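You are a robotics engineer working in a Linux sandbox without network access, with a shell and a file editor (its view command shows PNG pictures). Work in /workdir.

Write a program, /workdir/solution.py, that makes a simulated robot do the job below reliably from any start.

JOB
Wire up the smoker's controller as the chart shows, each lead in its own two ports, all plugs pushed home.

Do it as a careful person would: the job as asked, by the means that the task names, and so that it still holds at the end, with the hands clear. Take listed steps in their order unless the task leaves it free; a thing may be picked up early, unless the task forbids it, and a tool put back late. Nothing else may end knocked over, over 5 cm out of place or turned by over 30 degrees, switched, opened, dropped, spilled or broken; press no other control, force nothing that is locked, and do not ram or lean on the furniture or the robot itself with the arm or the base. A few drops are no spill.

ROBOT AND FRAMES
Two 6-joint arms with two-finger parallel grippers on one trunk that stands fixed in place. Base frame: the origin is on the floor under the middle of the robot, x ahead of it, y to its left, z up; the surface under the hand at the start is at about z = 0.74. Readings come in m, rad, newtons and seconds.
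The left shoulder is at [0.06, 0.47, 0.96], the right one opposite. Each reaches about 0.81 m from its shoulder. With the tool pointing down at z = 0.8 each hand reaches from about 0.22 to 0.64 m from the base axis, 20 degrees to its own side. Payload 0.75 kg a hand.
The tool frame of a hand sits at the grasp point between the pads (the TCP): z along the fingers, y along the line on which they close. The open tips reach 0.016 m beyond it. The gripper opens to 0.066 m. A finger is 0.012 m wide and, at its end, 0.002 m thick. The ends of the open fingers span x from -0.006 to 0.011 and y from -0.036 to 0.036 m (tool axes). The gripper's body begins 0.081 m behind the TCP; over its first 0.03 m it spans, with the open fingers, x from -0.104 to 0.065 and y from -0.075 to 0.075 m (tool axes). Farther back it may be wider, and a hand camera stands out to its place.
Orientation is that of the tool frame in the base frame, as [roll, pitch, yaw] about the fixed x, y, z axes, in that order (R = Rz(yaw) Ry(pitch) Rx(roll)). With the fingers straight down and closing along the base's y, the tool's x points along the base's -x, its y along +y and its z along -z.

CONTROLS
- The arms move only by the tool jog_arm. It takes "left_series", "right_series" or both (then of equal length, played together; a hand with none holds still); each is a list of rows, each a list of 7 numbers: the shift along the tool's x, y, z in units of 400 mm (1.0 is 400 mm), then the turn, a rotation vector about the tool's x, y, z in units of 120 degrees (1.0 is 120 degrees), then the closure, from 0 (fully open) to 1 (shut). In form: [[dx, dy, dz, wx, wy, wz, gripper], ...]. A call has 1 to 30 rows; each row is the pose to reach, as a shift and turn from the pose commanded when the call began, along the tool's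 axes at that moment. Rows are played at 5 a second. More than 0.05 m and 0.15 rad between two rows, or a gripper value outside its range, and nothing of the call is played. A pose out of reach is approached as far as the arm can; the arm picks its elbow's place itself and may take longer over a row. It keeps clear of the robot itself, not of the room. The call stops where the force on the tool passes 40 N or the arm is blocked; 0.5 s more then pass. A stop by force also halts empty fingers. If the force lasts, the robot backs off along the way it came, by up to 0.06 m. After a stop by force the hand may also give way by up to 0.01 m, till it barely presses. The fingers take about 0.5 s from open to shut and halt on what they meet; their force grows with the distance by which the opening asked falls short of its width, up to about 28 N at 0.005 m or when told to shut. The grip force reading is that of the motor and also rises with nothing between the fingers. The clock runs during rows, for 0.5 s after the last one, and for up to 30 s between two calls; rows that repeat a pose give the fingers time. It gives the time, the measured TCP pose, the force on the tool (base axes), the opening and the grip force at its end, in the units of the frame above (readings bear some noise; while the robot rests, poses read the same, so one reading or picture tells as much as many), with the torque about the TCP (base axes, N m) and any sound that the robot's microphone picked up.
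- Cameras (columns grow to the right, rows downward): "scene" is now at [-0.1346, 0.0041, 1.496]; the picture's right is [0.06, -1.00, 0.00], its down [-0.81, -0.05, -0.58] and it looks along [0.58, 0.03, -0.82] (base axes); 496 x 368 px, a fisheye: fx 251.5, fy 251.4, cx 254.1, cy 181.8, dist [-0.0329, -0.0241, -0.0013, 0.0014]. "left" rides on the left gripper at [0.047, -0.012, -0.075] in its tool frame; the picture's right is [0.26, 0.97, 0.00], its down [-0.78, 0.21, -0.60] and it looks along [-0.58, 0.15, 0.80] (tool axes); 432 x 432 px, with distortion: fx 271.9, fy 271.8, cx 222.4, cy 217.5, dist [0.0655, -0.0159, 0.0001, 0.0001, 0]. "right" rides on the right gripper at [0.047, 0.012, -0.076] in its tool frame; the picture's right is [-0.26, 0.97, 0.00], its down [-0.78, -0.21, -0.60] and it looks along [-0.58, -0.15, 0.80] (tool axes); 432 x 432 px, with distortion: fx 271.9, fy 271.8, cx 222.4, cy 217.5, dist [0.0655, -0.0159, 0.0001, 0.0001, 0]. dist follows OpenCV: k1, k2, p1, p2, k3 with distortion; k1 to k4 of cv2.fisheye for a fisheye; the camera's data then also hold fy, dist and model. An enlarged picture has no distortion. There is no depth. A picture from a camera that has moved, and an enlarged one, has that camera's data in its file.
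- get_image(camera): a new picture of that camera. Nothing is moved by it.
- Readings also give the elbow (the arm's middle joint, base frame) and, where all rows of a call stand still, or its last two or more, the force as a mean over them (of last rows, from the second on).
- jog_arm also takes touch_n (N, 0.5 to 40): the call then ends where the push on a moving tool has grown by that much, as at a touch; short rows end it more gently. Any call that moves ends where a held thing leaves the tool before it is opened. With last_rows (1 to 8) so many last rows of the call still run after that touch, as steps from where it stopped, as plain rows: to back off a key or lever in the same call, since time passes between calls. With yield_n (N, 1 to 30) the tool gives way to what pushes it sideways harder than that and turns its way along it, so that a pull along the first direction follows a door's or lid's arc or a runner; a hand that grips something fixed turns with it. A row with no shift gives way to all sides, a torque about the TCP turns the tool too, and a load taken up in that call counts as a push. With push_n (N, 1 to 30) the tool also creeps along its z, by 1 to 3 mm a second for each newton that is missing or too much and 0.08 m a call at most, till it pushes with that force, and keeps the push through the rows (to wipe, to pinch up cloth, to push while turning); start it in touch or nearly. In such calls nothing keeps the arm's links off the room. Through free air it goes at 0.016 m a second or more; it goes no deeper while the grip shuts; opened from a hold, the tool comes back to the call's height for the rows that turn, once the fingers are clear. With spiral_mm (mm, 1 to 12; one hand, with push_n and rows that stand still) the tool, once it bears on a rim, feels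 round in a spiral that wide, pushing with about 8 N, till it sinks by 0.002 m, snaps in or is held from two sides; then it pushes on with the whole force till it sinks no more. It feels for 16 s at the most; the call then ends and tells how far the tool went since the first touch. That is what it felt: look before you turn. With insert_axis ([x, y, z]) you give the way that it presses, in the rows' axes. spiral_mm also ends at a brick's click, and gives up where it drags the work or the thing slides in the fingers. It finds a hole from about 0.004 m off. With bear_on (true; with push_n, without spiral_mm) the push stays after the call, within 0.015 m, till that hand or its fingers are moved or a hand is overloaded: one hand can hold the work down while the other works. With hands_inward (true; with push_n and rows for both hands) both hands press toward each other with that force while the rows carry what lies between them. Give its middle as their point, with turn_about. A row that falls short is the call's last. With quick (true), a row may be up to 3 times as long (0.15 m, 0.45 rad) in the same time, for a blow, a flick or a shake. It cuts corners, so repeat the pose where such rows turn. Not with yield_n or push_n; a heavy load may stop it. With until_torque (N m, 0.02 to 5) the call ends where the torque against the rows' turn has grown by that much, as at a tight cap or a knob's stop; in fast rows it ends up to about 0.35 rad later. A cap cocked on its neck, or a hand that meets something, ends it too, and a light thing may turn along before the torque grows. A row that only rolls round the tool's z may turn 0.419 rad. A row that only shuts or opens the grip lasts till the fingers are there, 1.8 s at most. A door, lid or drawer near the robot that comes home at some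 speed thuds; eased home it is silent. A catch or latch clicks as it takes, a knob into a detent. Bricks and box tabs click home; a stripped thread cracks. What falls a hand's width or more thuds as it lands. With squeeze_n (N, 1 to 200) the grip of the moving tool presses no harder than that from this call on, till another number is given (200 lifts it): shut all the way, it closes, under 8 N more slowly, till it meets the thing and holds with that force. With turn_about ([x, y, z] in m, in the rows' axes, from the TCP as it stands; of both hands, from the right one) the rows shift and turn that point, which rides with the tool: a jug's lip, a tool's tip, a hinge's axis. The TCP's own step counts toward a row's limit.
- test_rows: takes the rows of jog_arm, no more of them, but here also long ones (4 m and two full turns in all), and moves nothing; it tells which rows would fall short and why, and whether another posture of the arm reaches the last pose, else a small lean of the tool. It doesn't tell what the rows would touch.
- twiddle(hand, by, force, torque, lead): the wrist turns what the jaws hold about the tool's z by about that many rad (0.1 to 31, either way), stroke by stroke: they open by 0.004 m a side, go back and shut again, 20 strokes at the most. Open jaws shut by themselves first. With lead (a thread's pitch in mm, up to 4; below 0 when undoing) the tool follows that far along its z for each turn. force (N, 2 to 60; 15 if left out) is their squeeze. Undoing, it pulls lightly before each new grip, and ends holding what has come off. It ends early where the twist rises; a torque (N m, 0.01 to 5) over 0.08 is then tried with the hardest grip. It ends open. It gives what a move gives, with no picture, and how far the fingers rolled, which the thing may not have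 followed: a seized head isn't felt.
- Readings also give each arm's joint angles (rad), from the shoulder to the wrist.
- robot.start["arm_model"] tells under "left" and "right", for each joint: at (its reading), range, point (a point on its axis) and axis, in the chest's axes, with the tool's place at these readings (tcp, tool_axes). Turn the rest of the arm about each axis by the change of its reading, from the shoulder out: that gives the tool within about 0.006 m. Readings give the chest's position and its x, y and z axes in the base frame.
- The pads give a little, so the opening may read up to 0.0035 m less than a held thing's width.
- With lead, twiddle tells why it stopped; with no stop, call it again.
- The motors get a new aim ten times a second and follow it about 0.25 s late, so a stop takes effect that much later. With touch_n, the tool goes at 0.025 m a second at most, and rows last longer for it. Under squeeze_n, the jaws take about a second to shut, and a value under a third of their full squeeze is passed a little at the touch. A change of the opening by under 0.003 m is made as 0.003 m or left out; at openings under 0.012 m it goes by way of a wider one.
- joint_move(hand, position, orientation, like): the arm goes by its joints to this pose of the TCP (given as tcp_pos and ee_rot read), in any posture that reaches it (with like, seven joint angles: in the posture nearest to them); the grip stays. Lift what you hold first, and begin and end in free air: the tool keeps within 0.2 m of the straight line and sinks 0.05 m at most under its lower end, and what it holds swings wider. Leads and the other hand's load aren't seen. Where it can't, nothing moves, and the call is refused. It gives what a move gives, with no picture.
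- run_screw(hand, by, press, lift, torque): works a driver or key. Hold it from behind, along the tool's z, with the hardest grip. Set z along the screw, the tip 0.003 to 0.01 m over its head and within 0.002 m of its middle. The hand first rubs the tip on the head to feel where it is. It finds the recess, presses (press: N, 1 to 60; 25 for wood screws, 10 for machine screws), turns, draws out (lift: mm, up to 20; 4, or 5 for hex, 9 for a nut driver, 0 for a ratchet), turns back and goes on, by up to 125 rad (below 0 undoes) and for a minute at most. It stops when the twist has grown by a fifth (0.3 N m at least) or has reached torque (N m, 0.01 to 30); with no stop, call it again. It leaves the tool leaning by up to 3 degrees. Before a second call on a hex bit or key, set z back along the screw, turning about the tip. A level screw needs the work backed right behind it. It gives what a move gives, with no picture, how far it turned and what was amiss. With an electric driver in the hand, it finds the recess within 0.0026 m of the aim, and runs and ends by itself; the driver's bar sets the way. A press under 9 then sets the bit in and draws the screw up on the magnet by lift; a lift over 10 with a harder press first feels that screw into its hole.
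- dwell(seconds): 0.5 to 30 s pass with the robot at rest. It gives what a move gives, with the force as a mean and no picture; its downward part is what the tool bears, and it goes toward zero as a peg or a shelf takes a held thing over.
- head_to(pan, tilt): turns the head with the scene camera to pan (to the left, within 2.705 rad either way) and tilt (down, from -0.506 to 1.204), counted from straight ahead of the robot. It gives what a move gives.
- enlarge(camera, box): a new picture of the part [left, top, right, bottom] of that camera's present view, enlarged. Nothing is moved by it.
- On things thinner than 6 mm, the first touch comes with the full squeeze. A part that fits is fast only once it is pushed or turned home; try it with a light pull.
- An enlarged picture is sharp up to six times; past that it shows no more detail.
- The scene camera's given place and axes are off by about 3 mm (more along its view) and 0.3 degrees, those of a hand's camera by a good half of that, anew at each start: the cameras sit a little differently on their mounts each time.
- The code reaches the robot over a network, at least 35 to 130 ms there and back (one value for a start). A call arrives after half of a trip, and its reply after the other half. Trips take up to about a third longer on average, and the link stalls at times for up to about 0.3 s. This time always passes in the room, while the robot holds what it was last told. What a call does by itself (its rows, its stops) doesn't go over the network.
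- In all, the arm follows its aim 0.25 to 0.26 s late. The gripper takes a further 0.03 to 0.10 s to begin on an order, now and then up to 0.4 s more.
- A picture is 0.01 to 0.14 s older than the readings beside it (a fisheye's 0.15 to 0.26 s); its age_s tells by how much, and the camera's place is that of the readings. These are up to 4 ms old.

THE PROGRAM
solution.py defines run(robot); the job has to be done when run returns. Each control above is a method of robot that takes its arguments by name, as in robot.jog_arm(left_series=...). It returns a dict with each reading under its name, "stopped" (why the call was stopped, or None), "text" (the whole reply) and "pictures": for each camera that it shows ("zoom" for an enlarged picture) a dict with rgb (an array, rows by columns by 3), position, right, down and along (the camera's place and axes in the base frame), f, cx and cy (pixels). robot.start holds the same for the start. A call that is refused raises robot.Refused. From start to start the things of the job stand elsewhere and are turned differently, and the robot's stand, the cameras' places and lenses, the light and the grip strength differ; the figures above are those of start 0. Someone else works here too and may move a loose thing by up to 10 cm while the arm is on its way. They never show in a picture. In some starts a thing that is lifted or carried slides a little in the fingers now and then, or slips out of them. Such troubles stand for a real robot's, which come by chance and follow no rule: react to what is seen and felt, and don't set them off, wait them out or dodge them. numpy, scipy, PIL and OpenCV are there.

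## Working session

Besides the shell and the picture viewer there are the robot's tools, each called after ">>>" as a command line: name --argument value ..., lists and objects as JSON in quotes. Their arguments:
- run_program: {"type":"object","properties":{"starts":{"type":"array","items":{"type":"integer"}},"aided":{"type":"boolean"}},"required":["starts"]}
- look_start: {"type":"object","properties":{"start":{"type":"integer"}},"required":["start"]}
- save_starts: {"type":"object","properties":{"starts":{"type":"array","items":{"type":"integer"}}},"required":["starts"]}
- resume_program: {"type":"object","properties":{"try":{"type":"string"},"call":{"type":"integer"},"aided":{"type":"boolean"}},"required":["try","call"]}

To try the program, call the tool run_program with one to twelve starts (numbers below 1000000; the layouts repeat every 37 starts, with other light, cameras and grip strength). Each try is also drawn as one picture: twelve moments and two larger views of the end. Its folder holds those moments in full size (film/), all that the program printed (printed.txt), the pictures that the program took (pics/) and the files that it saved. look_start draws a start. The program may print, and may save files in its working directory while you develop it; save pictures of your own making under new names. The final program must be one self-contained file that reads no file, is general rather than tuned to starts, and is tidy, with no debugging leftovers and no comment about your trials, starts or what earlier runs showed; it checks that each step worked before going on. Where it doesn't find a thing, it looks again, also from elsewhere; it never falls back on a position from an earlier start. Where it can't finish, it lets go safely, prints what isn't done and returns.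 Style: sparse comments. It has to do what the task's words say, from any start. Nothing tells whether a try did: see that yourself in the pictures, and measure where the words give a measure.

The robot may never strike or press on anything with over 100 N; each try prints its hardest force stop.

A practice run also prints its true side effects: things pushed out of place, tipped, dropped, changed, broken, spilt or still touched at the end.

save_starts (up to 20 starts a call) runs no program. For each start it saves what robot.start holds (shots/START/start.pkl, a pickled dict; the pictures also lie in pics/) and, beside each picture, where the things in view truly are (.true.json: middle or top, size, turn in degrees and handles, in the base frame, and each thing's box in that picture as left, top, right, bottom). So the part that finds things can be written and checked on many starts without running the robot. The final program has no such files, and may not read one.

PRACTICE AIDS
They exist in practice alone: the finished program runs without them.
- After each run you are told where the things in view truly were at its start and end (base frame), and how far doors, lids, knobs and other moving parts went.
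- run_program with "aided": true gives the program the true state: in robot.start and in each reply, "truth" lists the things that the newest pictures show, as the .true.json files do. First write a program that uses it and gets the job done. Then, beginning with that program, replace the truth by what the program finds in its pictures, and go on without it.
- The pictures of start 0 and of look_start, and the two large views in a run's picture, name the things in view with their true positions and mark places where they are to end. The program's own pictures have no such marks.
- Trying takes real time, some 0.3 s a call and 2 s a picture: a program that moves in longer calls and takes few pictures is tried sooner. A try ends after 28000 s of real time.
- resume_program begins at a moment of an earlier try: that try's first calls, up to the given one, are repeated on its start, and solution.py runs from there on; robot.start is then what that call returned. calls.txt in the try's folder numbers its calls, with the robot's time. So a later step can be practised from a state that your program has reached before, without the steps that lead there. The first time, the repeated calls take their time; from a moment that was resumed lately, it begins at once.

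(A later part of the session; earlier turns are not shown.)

```bash
cd /workdir; ls; ls dev runs shots; wc -l dev/*.py; cat dev/kin.py dev/base.py
```

```text
dev
pics
runs
shots
solution.py
start0
dev:
arm.py
ba.py
base.py
cal5.pkl
e1.py
e2.py
e3.py
e4.py
e5.py
e6.py
kin.py
mock.py
mont.py
su.py
t.py
tl.py
vis.py

runs:
002_start1
003_start0
004_start0
005_start0
006_start0
006_start1
007_start0
008_start0
009_start0
010_start0
010_start1
010_start10
010_start11
010_start2
010_start3
010_start4
010_start5
010_start6
010_start7
010_start8
010_start9

shots:
0
1
10
11
2
3
4
5
6
7
8
9
  121 dev/arm.py
   59 dev/ba.py
  121 dev/base.py
   25 dev/e1.py
   43 dev/e2.py
   28 dev/e3.py
   57 dev/e4.py
   17 dev/e5.py
   11 dev/e6.py
  102 dev/kin.py
   34 dev/mock.py
   22 dev/mont.py
   27 dev/su.py
    7 dev/t.py
    6 dev/tl.py
  106 dev/vis.py
  786 total
import numpy as np, cv2, time
from scipy.spatial.transform import Rotation as Rot

SIDE = {'left': 1.0, 'right': -1.0}
OTHER = {'left': 'right', 'right': 'left'}
UP = np.array([0.0, 0.0, 1.0])
Q_LOW = np.array([-3.054, -1.815, 0.035, -3.054, -1.832, -3.054])
Q_HIGH = np.array([3.054, 1.221, 3.106, 3.054, 2.199, 3.054])
UPPER, FORE, HAND = np.hypot(0.05955, 0.3), 0.3, 0.1998
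TOOL0 = np.array([[0.0, 0, 1], [0, 1, 0], [-1, 0, 0]])


def unit(v):
    return np.asarray(v, float) / (np.linalg.norm(v) + 1e-12)


def rx(a):
    c, s = np.cos(a), np.sin(a)
    return np.array([[1, 0, 0], [0, c, -s], [0, s, c]])


def ry(a):
    c, s = np.cos(a), np.sin(a)
    return np.array([[c, 0, s], [0, 1, 0], [-s, 0, c]])


def rz(a):
    c, s = np.cos(a), np.sin(a)
    return np.array([[c, -s, 0], [s, c, 0], [0, 0, 1]])


def rotm(v):
    return cv2.Rodrigues(np.asarray(v, float))[0]


def rotv(R):
    return Rot.from_matrix(R).as_rotvec()


def pose(R, p):
    T = np.eye(4)
    T[:3, :3], T[:3, 3] = R, p
    return T


def inv(T):
    return pose(T[:3, :3].T, -T[:3, :3].T @ T[:3, 3])


def apply(T, pts):
    return np.asarray(pts, float) @ T[:3, :3].T + T[:3, 3]


def shoulder(hand):
    return np.array([0.06, 0.47 * SIDE[hand], 0.96])


def links(hand, q):
    s = -SIDE[hand]
    R = rz(s * q[0]) @ ry(q[1])
    elbow = shoulder(hand) + R @ [0.05955, 0, 0.3]
    R = R @ ry(q[2] - np.pi / 2)
    wrist = elbow + R[:, 0] * FORE
    R = R @ rx(s * q[3]) @ ry(q[4]) @ rx(s * q[5])
    return elbow, wrist, pose(R @ TOOL0, wrist + R[:, 0] * HAND)


def fk(hand, q):
    return links(hand, q)[2]


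def ik_all(hand, T):
    s = -SIDE[hand]
    w = T[:3, 3] - HAND * T[:3, 2] - shoulder(hand)
    d = np.linalg.norm(w)
    if not 0.12 < d < UPPER + FORE - 1e-4:
        return []
    head = np.arctan2(w[1], w[0])
    lean = np.arctan2(np.hypot(w[0], w[1]), w[2]) - np.arccos((d * d + UPPER ** 2 - FORE ** 2) / (2 * d * UPPER))
    bend = np.pi - np.arccos((UPPER ** 2 + FORE ** 2 - d * d) / (2 * UPPER * FORE))
    q1, q2 = lean - np.arctan2(0.05955, 0.3), bend + np.arctan2(0.05955, 0.3)
    M = (rz(head) @ ry(q1 + q2 - np.pi / 2)).T @ T[:3, :3] @ TOOL0.T
    out = []
    for k in (1, -1):
        b = k * np.arccos(np.clip(M[0, 0], -1, 1))
        out.append(np.array([s * head, q1, q2, s * np.arctan2(k * M[1, 0], -k * M[2, 0]), b,
                             s * np.arctan2(k * M[0, 1], k * M[0, 2])]))
    return out


def margin(q):
    return min((q - Q_LOW).min(), (Q_HIGH - q).min())


def jacobian(hand, q):
    T = fk(hand, q)
    J = np.zeros((6, 6))
    for i in range(6):
        D = fk(hand, q + 1e-5 * np.eye(6)[i])
        W = D[:3, :3] @ T[:3, :3].T
        J[:, i] = np.r_[D[:3, 3] - T[:3, 3], W[2, 1], W[0, 2], W[1, 0]] / 1e-5
    return J

class Cam:
    def __init__(self, pic):
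        self.rgb = pic['rgb']
        self.T = pose(np.array([pic['right'], pic['down'], pic['along']], float).T, np.array(pic['position'], float))
        self.K = np.array([[pic['f'], 0, pic['cx']], [0, pic.get('fy', pic['f']), pic['cy']], [0, 0, 1.0]])
        self.dist = np.array(pic['dist'], float) if pic.get('dist') is not None else np.zeros(5)
        self.fish = pic.get('model') == 'fisheye'


class Bot:
    def __init__(self, robot):
        self.robot = robot
        self.r = robot.start
        self.grip = {'left': 0.0, 'right': 0.0}
        self.log = []

    def take(self, r):
        if 'left_tcp_pos' in r:
            self.r = r
        return r

    def T(self, h):
        return pose(Rot.from_euler('xyz', self.r[h + '_ee_rot']).as_matrix(), self.r[h + '_tcp_pos'])

    def q(self, h):
        return np.delete(np.array(self.r[h + '_joint angles'], float), 2)

    def play(self, paths, **opts):
        n = max(len(p) for p in paths.values())
        base = {h: self.T(h) for h in paths}
        for i in range(0, n, 30):
            args = {}
            for h, p in paths.items():
                p = (list(p) + [p[-1]] * n)[:n][i:i + 30]
                rel = [inv(base[h]) @ T for T in p]
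                args[h + '_series'] = [[*map(float, D[:3, 3] / 0.4), *map(float, rotv(D[:3, :3]) / 2.0944), float(self.grip[h])] for D in rel]
                base[h] = p[-1]
            r = self.take(self.robot.jog_arm(**args, **opts))
            if r['stopped']:
                break
        return r

    def line(self, A, B, step=0.04, turn=0.13):
        w = rotv(B[:3, :3] @ A[:3, :3].T)
        d = B[:3, 3] - A[:3, 3]
        n = int(max(np.linalg.norm(d) / step, np.linalg.norm(w) / turn)) + 1
        return [pose(rotm(w * k / n) @ A[:3, :3], A[:3, 3] + d * k / n) for k in range(1, n + 1)]

    def jpath(self, h, qa, qb):
        Ts = [fk(h, qa + (qb - qa) * t) for t in np.linspace(0, 1, 41)]
        dp = max(np.linalg.norm(a[:3, 3] - b[:3, 3]) for a, b in zip(Ts, Ts[1:])) * 40
        dw = max(np.linalg.norm(rotv(a[:3, :3].T @ b[:3, :3])) for a, b in zip(Ts, Ts[1:])) * 40
        n = int(max(dp / 0.042, dw / 0.135, np.abs(qb - qa).max() / 0.2)) + 1
        return [fk(h, qa + (qb - qa) * k / n) for k in range(1, n + 1)]

    def near(self, h, T, q):
        c = [x for x in ik_all(h, T) if margin(x) > 0]
        return min(c, key=lambda x: np.abs(x - q).sum()) if c else None

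    def go(self, h, T, **k):
        return self.play({h: self.line(self.T(h), T)}, **k)

    def jgo(self, h, T, **k):
        return self.play({h: self.jpath(h, self.q(h), self.near(h, T, self.q(h)))}, **k)

    def pic(self, cam, box=None, tag=''):
        r = self.robot.get_image(camera=cam) if box is None else self.robot.enlarge(camera=cam, box=[float(b) for b in box])
        p = r['pictures'][cam if box is None else 'zoom']
        self.log.append(dict(tag=tag, cam=cam, box=box, pic=p, r={k: v for k, v in self.r.items() if k != 'pictures'}, truth=r.get('truth')))
        return p

    def save(self):
        import pickle
        pickle.dump(self.log, open('log.pkl', 'wb'))


def frame(z, x, p):
    z = unit(z)
    x = unit(np.asarray(x, float) - z * np.dot(x, z))
    return pose(np.array([x, np.cross(z, x), z]).T, p)


def proj_fish(pic, pts):
    c = Cam(pic)
    return cv2.fisheye.projectPoints(apply(inv(c.T), np.reshape(pts, (-1, 3))).reshape(-1, 1, 3), np.zeros(3), np.zeros(3), c.K, c.dist)[0].reshape(-1, 2)


def project(c, pts, T=None):
    p = apply(inv(c.T if T is None else T), np.reshape(pts, (-1, 3)))
    z = np.maximum(p[:, 2:], 1e-4)
    xy = p[:, :2] / z
    r2 = (xy ** 2).sum(1, keepdims=True)
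    if c.fish:
        r = np.sqrt(r2) + 1e-12
        t = np.arctan(r)
        xy = xy * t * (1 + sum(k * t ** (2 * i + 2) for i, k in enumerate(c.dist))) / r
    else:
        r2 = np.minimum(r2, 2.0)
        xy = xy * (1 + c.dist[0] * r2 + c.dist[1] * r2 ** 2)
    return (xy * [c.K[0, 0], c.K[1, 1]] + c.K[:2, 2]).reshape(np.shape(pts)[:-1] + (2,))


def rays(c, uv, T=None):
    uv = np.reshape(uv, (-1, 1, 2)).astype(float)
    xy = (cv2.fisheye.undistortPoints if c.fish else cv2.undistortPoints)(uv, c.K, c.dist).reshape(-1, 2)
    d = np.c_[xy, np.ones(len(xy))] @ (c.T if T is None else T)[:3, :3].T
    return d / np.linalg.norm(d, axis=1, keepdims=True)


def on_plane(c, uv, z, T=None):
    o = (c.T if T is None else T)[:3, 3]
    d = rays(c, uv, T)
    return o + d * ((z - o[2]) / d[:, 2:])


def sample(c, pts, T=None, img=None):
    uv = project(c, pts, T).astype(np.float32)
    img = c.rgb if img is None else img
    ok = (uv[..., 0] >= 0) & (uv[..., 1] >= 0) & (uv[..., 0] <= img.shape[1] - 1) & (uv[..., 1] <= img.shape[0] - 1)
    return cv2.remap(img, uv[..., 0], uv[..., 1], cv2.INTER_LINEAR), ok
```

```bash
cd /workdir; cat dev/tl.py dev/arm.py dev/su.py dev/e6.py dev/vis.py dev/mock.py dev/mont.py
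```

```text
def tool_lean(p, az, tilt, cam_down=True):
    hdir = np.array([np.cos(az), np.sin(az), 0])
    z = hdir * np.sin(tilt) - UP * np.cos(tilt)
    x = -hdir * np.cos(tilt) - UP * np.sin(tilt)
    return frame(z, x if cam_down else -x, p)

BAND = np.array([0.003, 0.016, 0.0065, 0.003, 0.004, 0.003])


def twist(A, B):
    return np.r_[B[:3, 3] - A[:3, 3], rotv(B[:3, :3] @ A[:3, :3].T)]


class Arm:
    def __init__(self, bot, hand):
        self.bot, self.hand = bot, hand
        self.offset = np.zeros(6)
        self.slack = np.zeros(6)
        self.grip = 0.0
        self.update()

    def update(self):
        r, h = self.bot.r, self.hand
        q = np.delete(np.array(r[h + '_joint angles'], float), 2)
        self.read = pose(Rot.from_euler('xyz', r[h + '_ee_rot']).as_matrix(), r[h + '_tcp_pos'])
        w = np.array([1e4, 1e4, 1e4, 1e3, 1e3, 1e3])
        J = jacobian(h, q) * w[:, None]
        self.raw = q + np.linalg.solve(J.T @ J + np.eye(6) * 400 ** 2, J.T @ (twist(fk(h, q), self.read) * w))

    @property
    def q(self):
        return self.raw + self.offset

    @property
    def T(self):
        return fk(self.hand, self.q)

    def solve(self, T, near=None):
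        near = self.q if near is None else near
        c = [q for q in ik_all(self.hand, T) if margin(q - self.offset) > 0.02]
        return min(c, key=lambda q: np.abs(q - near).sum()) if c else None

    def run(self, aims, hold=0, free=True, grips=None, **opts):
        h = self.hand
        start = self.raw + self.slack
        rows, qa = [], start
        for qb in aims:
            qb = qb - self.offset
            Ts = [fk(h, qa + (qb - qa) * t) for t in np.linspace(0, 1, 13)]
            steps = np.array([twist(a, b) for a, b in zip(Ts, Ts[1:])]) * 12
            n = int(max(np.linalg.norm(steps[:, :3], axis=1).max() / opts.get('step', 0.04), np.linalg.norm(steps[:, 3:], axis=1).max() / 0.135, np.abs(qb - qa).max() / 0.2)) + 1
            rows += [qa + (qb - qa) * k / n for k in range(1, n + 1)]
            qa = qb
        opts.pop('step', None)
        rows += [qa] * hold
        for i in range(0, len(rows), 30):
            part, before = rows[i:i + 30], self.raw
            rel = [inv(fk(h, start)) @ fk(h, q) for q in part]
            series = [[*map(float, D[:3, 3] / 0.4), *map(float, rotv(D[:3, :3]) / 2.0944), float(self.grip)] for D in rel]
            r = self.bot.take(self.bot.robot.jog_arm(**{h + '_series': series}, **opts))
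            start = part[-1]
            self.slack = start - self.raw
            if r['stopped']:
                self.slack = np.zeros(6)
                break
        if free:
            self.slack = np.clip(self.slack, -1.2 * BAND, 1.2 * BAND)
        return r

    def aim(self, q, dead=0.001):
        dq = q - self.q
        return q + BAND * np.clip(dq / dead, -1, 1) * (np.abs(dq) > dead * 0.5)

    def goto(self, T, tol=0.001, tries=4, **opts):
        q = self.solve(T)
        for i in range(tries):
            r = self.run([self.aim(q)], hold=1, **opts)
            e = twist(self.T, T)
            print('   goto', i, np.round(e[:3] * 1000, 1), np.round(e[3:] * 1000), r['stopped'] or '')
            if r['stopped'] or np.linalg.norm(e[:3]) < tol:
                break
        return r

    def line(self, T, step=0.02, **opts):
        A, q, aims = self.T, self.q, []
        e = twist(A, T)
        n = int(max(np.linalg.norm(e[:3]) / step, np.linalg.norm(e[3:]) / 0.12)) + 1
        for k in range(1, n + 1):
            nq = self.solve(pose(rotm(e[3:] * k / n) @ A[:3, :3], A[:3, 3] + e[:3] * k / n), q)
            aims.append(nq + BAND * np.clip((nq - q) / 0.001, -1, 1))
            q = nq
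        return self.run(aims, **opts)

    def fingers(self, grip, rows=3, **opts):
        self.grip = grip
        return self.run([self.q + self.slack], hold=rows - 1, free=False, **opts)


class Bot2(Bot):
    def __init__(self, robot):
        super().__init__(robot)
        self.arm = {}
        self.arm = {h: Arm(self, h) for h in SIDE}

    def take(self, r):
        if 'left_tcp_pos' in r:
            self.r = r
            for a in self.arm.values():
                a.update()
        return r

    def zoom_at(self, cam, p, half, tag=''):
        if cam == 'scene':
            u = proj_fish(self.scene, p)[0]
        else:
            c = Cam(self.robot.start['pictures'][cam]) if False else self.cam0[cam]
            u = project(c, np.array([p]), self.arm[cam].T @ self.mount[cam])[0]
        return self.pic(cam, [u[0] - half, u[1] - half, u[0] + half, u[1] + half], tag)


def shifted(T, d):
    return pose(T[:3, :3], T[:3, 3] + d)


def brief(r, h):
    return ' '.join('%s=%s' % (k.replace(h + '_', ''), v) for k, v in r.items() if k not in ('text', 'pictures', 'truth') and not k.startswith((OTHER[h], 'chest', 'head')) and 'joint' not in k and 'elbow' not in k)

def setup(robot):
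    b = Bot2.__new__(Bot2)
    b.robot, b.log, b.arm, b.grip = robot, [], {}, {'left': 0.0, 'right': 0.0}
    b.r = robot.start if 'left_tcp_pos' in robot.start else robot.dwell(seconds=0.5)
    b.arm = {h: Arm(b, h) for h in SIDE}
    import pickle
    K = np.array([[271.9, 0, 222.4], [0, 271.8, 217.5], [0, 0, 1]])
    class C: pass
    c = C(); c.K = K; c.dist = np.array([0.0655, -0.0159, 0, 0, 0]); c.fish = False
    b.cam0 = {h: c for h in SIDE}
    b.mount = {'left': np.array([[0.2555, -0.7755, -0.5772, 0.0472], [0.9667, 0.2045, 0.153, -0.0123], [-0.001, -0.597, 0.802, -0.0756], [0, 0, 0, 1]]),
               'right': np.array([[-0.2555, -0.7755, -0.5772, 0.0472], [0.9667, -0.2045, -0.153, 0.0123], [0.001, -0.597, 0.802, -0.0761], [0, 0, 0, 1]])}
    b.arm['left'].offset = np.radians([-0.15, 0.57, -1.09, 0.18, -0.06, 1.91])
    b.arm['right'].offset = np.radians([2.26, 0.12, 0.24, -5.3, -2.68, 6.34])
    for h in SIDE:
        w = b.r[h + '_gripper_width']
        b.arm[h].grip = 1.0 if b.r[h + '_gripper_force'] > 10 else float(np.clip(1 - w / 0.066, 0, 1))
    return b


def run(robot):
    b = setup(robot)
    try:
        go(b, robot)
    finally:
        b.save()

def go(b, robot):
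    b.take(robot.head_to(pan=0.0, tilt=0.85))
    home = {h: frame([0, 0, -1], [-1, 0, 0], [0.30, 0.52 * SIDE[h], 1.02]) for h in SIDE}
    b.play({h: b.line(b.T(h), home[h]) for h in SIDE})
    b.scene = sc = b.pic('scene')
    for y in (0.27, 0.0, -0.27):
        b.zoom_at('scene', [0.52, y, 0.79], 48, 'board')
    b.zoom_at('scene', [0.76, 0, 0.87], 75, 'chart')
    for y in (0.3, -0.3):
        b.zoom_at('scene', [0.38, y, 0.75], 90, 'table')

from scipy.optimize import least_squares

RADIUS, BODY = 0.0075, 0.028
ROUND = np.linspace(0, 2 * np.pi, 48, endpoint=False)


def across(axis):
    u = unit(np.cross(axis, np.eye(3)[np.argmin(np.abs(axis))]))
    return u, np.cross(axis, u)


def circle(centre, axis, radius):
    u, v = across(axis)
    return centre + radius * (np.cos(ROUND)[:, None] * u + np.sin(ROUND)[:, None] * v)


def barrel(face, axis):
    return np.vstack([circle(face - axis * s, axis, RADIUS - r) for s, r in ((0, 0.0006), (0.0006, 0), (BODY - 0.0006, 0), (BODY, 0.0006))])


def hull(uv):
    i = cv2.convexHull(uv.astype(np.float32), returnPoints=False).ravel()
    p = uv[i]
    e = np.roll(p, -1, 0) - p
    n = np.c_[e[:, 1], -e[:, 0]] / (np.linalg.norm(e, axis=1, keepdims=True) + 1e-9)
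    if np.sum(n * (p - p.mean(0))) < 0:
        n = -n
    return i, p, e, n


def outside(uv, pts):
    _, p, e, n = hull(uv)
    ok = np.linalg.norm(e, axis=1) > 1e-3
    return (pts @ n[ok].T - (n * p).sum(1)[ok]).max(1)


def contour(uv, xyz, count):
    i, p, e, n = hull(uv)
    s = np.r_[0, np.cumsum(np.linalg.norm(e, axis=1))]
    at = np.linspace(0, s[-1], count, endpoint=False)
    k = np.clip(np.searchsorted(s, at, 'right') - 1, 0, len(p) - 1)
    t = ((at - s[k]) / (s[k + 1] - s[k] + 1e-9))[:, None]
    return p[k] + e[k] * t, n[k], xyz[i[k]] * (1 - t) + xyz[np.roll(i, -1)[k]] * t


def profiles(img, pts, normals, steps):
    g = (pts[:, None] + normals[:, None] * steps[None, :, None]).astype(np.float32)
    ok = (g >= 0).all((1, 2)) & (g[..., 0] < img.shape[1] - 1).all(1) & (g[..., 1] < img.shape[0] - 1).all(1)
    return cv2.remap(img, g[..., 0], g[..., 1], cv2.INTER_LINEAR), ok


def peak(score, steps):
    j = np.clip(score.argmax(1), 1, len(steps) - 2)
    a, b, c = (score[np.arange(len(j)), j + k] for k in (-1, 0, 1))
    return steps[j] + np.clip(0.5 * (a - c) / np.minimum(a - 2 * b + c, -1e-9), -1, 1) * (steps[1] - steps[0]), b


HUES = {'red': 358, 'orange': 22, 'yellow': 48, 'green': 128, 'blue': 216, 'purple': 270}


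def colour_map(rgb, name, width=14):
    hsv = cv2.cvtColor(cv2.GaussianBlur(rgb.astype(np.float32), (0, 0), 0.8) / 255, cv2.COLOR_RGB2HSV)
    width = 30 if name in ('green', 'purple') else width
    dh = np.abs((hsv[..., 0] - HUES[name] + 180) % 360 - 180)
    return np.clip((width - dh) / 4, 0, 1) * np.clip((hsv[..., 1] - 0.25) / 0.15, 0, 1) * np.clip((hsv[..., 1] * hsv[..., 2] - 0.02) / 0.03, 0, 1)


def fit_plug(c, T, name, face, axis, hidden=None, prior=None, draw=None):
    m = colour_map(c.rgb, name)
    img = cv2.GaussianBlur(c.rgb.astype(np.float32), (0, 0), 0.7)
    u, v = across(axis)
    def unpack(x):
        return face + x[:3], unit(axis + u * x[3] + v * x[4])
    x = np.zeros(5)
    for reach in (0.005, 0.003, 0.0015, 0.0008, 0.0008):
        f, a = unpack(x)
        xyz = barrel(f, a)
        scale = c.K[0, 0] / np.linalg.norm(f - T[:3, 3])
        pts, nrm, at = contour(project(c, xyz, T), xyz, 160)
        steps = np.arange(-max(reach * scale, 2.5) - 2, max(reach * scale, 2.5) + 2.01, 0.5)
        pm, ok = profiles(m, pts, nrm, steps)
        pc, _ = profiles(img, pts, nrm, steps)
        grad = np.linalg.norm(pc[:, 6:-2] - pc[:, 2:-6], axis=2)
        gate = np.clip(pm[:, :-8] - pm[:, 8:], 0, 1)
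        d, s = peak(np.sqrt(grad) * np.minimum(gate * 2, 1), steps[4:-4])
        back = project(c, np.array([f - a * BODY, f - a * (BODY + 0.01)]), T)
        ok &= (s > 2.5) & ~(((at - f) @ a < -BODY + 0.002) & (np.abs(np.cross(unit(back[1] - back[0]), pts - back[0])) < 0.0052 * scale))
        if hidden is not None:
            ok &= ~hidden(at)
        edge = (pts + nrm * d[:, None])[ok]
        def res(x):
            f, a = unpack(x)
            return np.r_[outside(project(c, barrel(f, a), T), edge) / (0.3 + reach * scale * 0.05), prior(f, a) if prior else []]
        sol = least_squares(res, x, x_scale=[1e-3] * 3 + [0.03] * 2, loss='cauchy', diff_step=None)
        x = sol.x
    f, a = unpack(x)
    r = outside(project(c, barrel(f, a), T), edge)
    if draw is not None:
        k = 3
        im = cv2.resize((255 * (c.rgb[..., ::-1] / 255.) ** 0.7).astype(np.uint8), None, fx=k, fy=k, interpolation=cv2.INTER_CUBIC)
        cv2.polylines(im, [np.int32((hull(project(c, barrel(f, a), T))[1] + 0.5) * k)], True, (0, 255, 0), 1)
        for p in edge:
            cv2.circle(im, tuple(np.int32((p + 0.5) * k)), 2, (0, 255, 255), -1)
        draw.append(im)
    return f, a, len(edge), np.median(np.abs(r)), np.sqrt(np.diag(np.linalg.inv(sol.jac.T @ sol.jac)))
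"""Kinematic stand-in for the robot, for smoke tests only."""
import pickle, sys, os, numpy as np
exec(open('/workdir/dev/kin.py').read())
class Refused(Exception): pass
class Mock:
    Refused=Refused
    def __init__(s, start=0):
        s.start=pickle.load(open(f'/workdir/shots/{start}/start.pkl','rb'))
        s.q={h:np.delete(np.array(s.start[h+'_joint angles']),2) for h in SIDE}; s.t=0; s.w={h:0.066 for h in SIDE}
    def reply(s):
        r={k:v for k,v in s.start.items()}; r['pictures']={}; r['time']=s.t
        for h in SIDE:
            T=fk(h,s.q[h]); r[h+'_tcp_pos']=list(T[:3,3]); r[h+'_ee_rot']=list(Rot.from_matrix(T[:3,:3]).as_euler('xyz'))
            r[h+'_joint angles']=list(np.insert(s.q[h],2,0)); r[h+'_gripper_width']=s.w[h]
        return r
    def head_to(s,**k): return s.reply()
    def dwell(s,**k): return s.reply()
    def jog_arm(s,**k):
        for h in SIDE:
            rows=k.get(h+'_series')
            if rows is None: continue
            assert 1<=len(rows)<=30
            T0=fk(h,s.q[h]); P=T0
            for r in rows:
                T=T0@pose(rotm(np.array(r[3:6])*2.0944),np.array(r[:3])*0.4)
                if np.linalg.norm((T-P)[:3,3])>0.05 or np.linalg.norm(rotv(T[:3,:3]@P[:3,:3].T))>0.15: raise Refused('step')
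                P=T; c=ik_all(h,T)
                if c: s.q[h]=min(c,key=lambda a:np.abs(a-s.q[h]).sum())
                s.w[h]=0.066*(1-r[6]); s.t+=0.2
        return s.reply()
    def get_image(s,camera): return dict(stopped=None,text='',pictures={camera:s.start['pictures'][camera]})
    def enlarge(s,camera,box): return dict(stopped=None,text='',pictures={'zoom':s.start['pictures'][camera]})
if __name__=='__main__':
    import runpy; os.chdir('/tmp'); runpy.run_path('/workdir/solution.py')['run'](Mock()); print('mock ok')
import sys, cv2, glob, numpy as np
def mont(ims, cols=3, size=496, out='/workdir/pics/m.png', labels=None):
    o=[]
    for i,im in enumerate(ims):
        s=size/max(im.shape[:2]); im=cv2.resize(im,None,fx=s,fy=s,interpolation=cv2.INTER_AREA if s<1 else cv2.INTER_CUBIC)
        c=np.zeros((size,size,3),np.uint8); c[:im.shape[0],:im.shape[1]]=im[:size,:size]
        if labels: cv2.putText(c,str(labels[i]),(4,16),0,0.5,(0,255,255),1,cv2.LINE_AA)
        o.append(c)
    while len(o)%cols: o.append(np.zeros_like(o[0]))
    cv2.imwrite(out,np.vstack([np.hstack(o[i:i+cols]) for i in range(0,len(o),cols)]))
if __name__=='__main__':
    run=glob.glob(f'/workdir/runs/{sys.argv[1]}*')[0]
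    f=sorted(glob.glob(run+'/pics/*.png'))
    if len(sys.argv)>2 and sys.argv[2]!='all':
        sel=sys.argv[2]
        if '-' in sel:
            a,b=map(int,sel.split('-')); f=[x for x in f if a<=int(x.split('/')[-1].split('_')[0])<=b]
        else:
            n=set(map(int,sel.split(','))); f=[x for x in f if int(x.split('/')[-1].split('_')[0]) in n]
    cols=int(sys.argv[3]) if len(sys.argv)>3 else 3
    size=int(sys.argv[4]) if len(sys.argv)>4 else 496
    mont([cv2.imread(x) for x in f],cols,size,labels=[x.split('/')[-1][:-4] for x in f])
```

```bash
cd /workdir; python3 dev/mock.py; ls runs/010_start0 runs/010_start0/pics; cat runs/010_start0/printed.txt | head; cat runs/010_start0/calls.txt
```

```text
mock ok
runs/010_start0:
calls.txt
film
film.png
log.pkl
pics
printed.txt
solution.py

runs/010_start0/pics:
000_left.json
000_left.png
000_right.json
000_right.png
000_scene.json
000_scene.png
Traceback (most recent call last):
  File "solution.py", line 375, in run
    go(b, robot)
    ~~^^^^^^^^^^
  File "solution.py", line 382, in go
    b.play({h: b.line(b.T(h), home[h]) for h in SIDE})
1 1.1 s head_to
```

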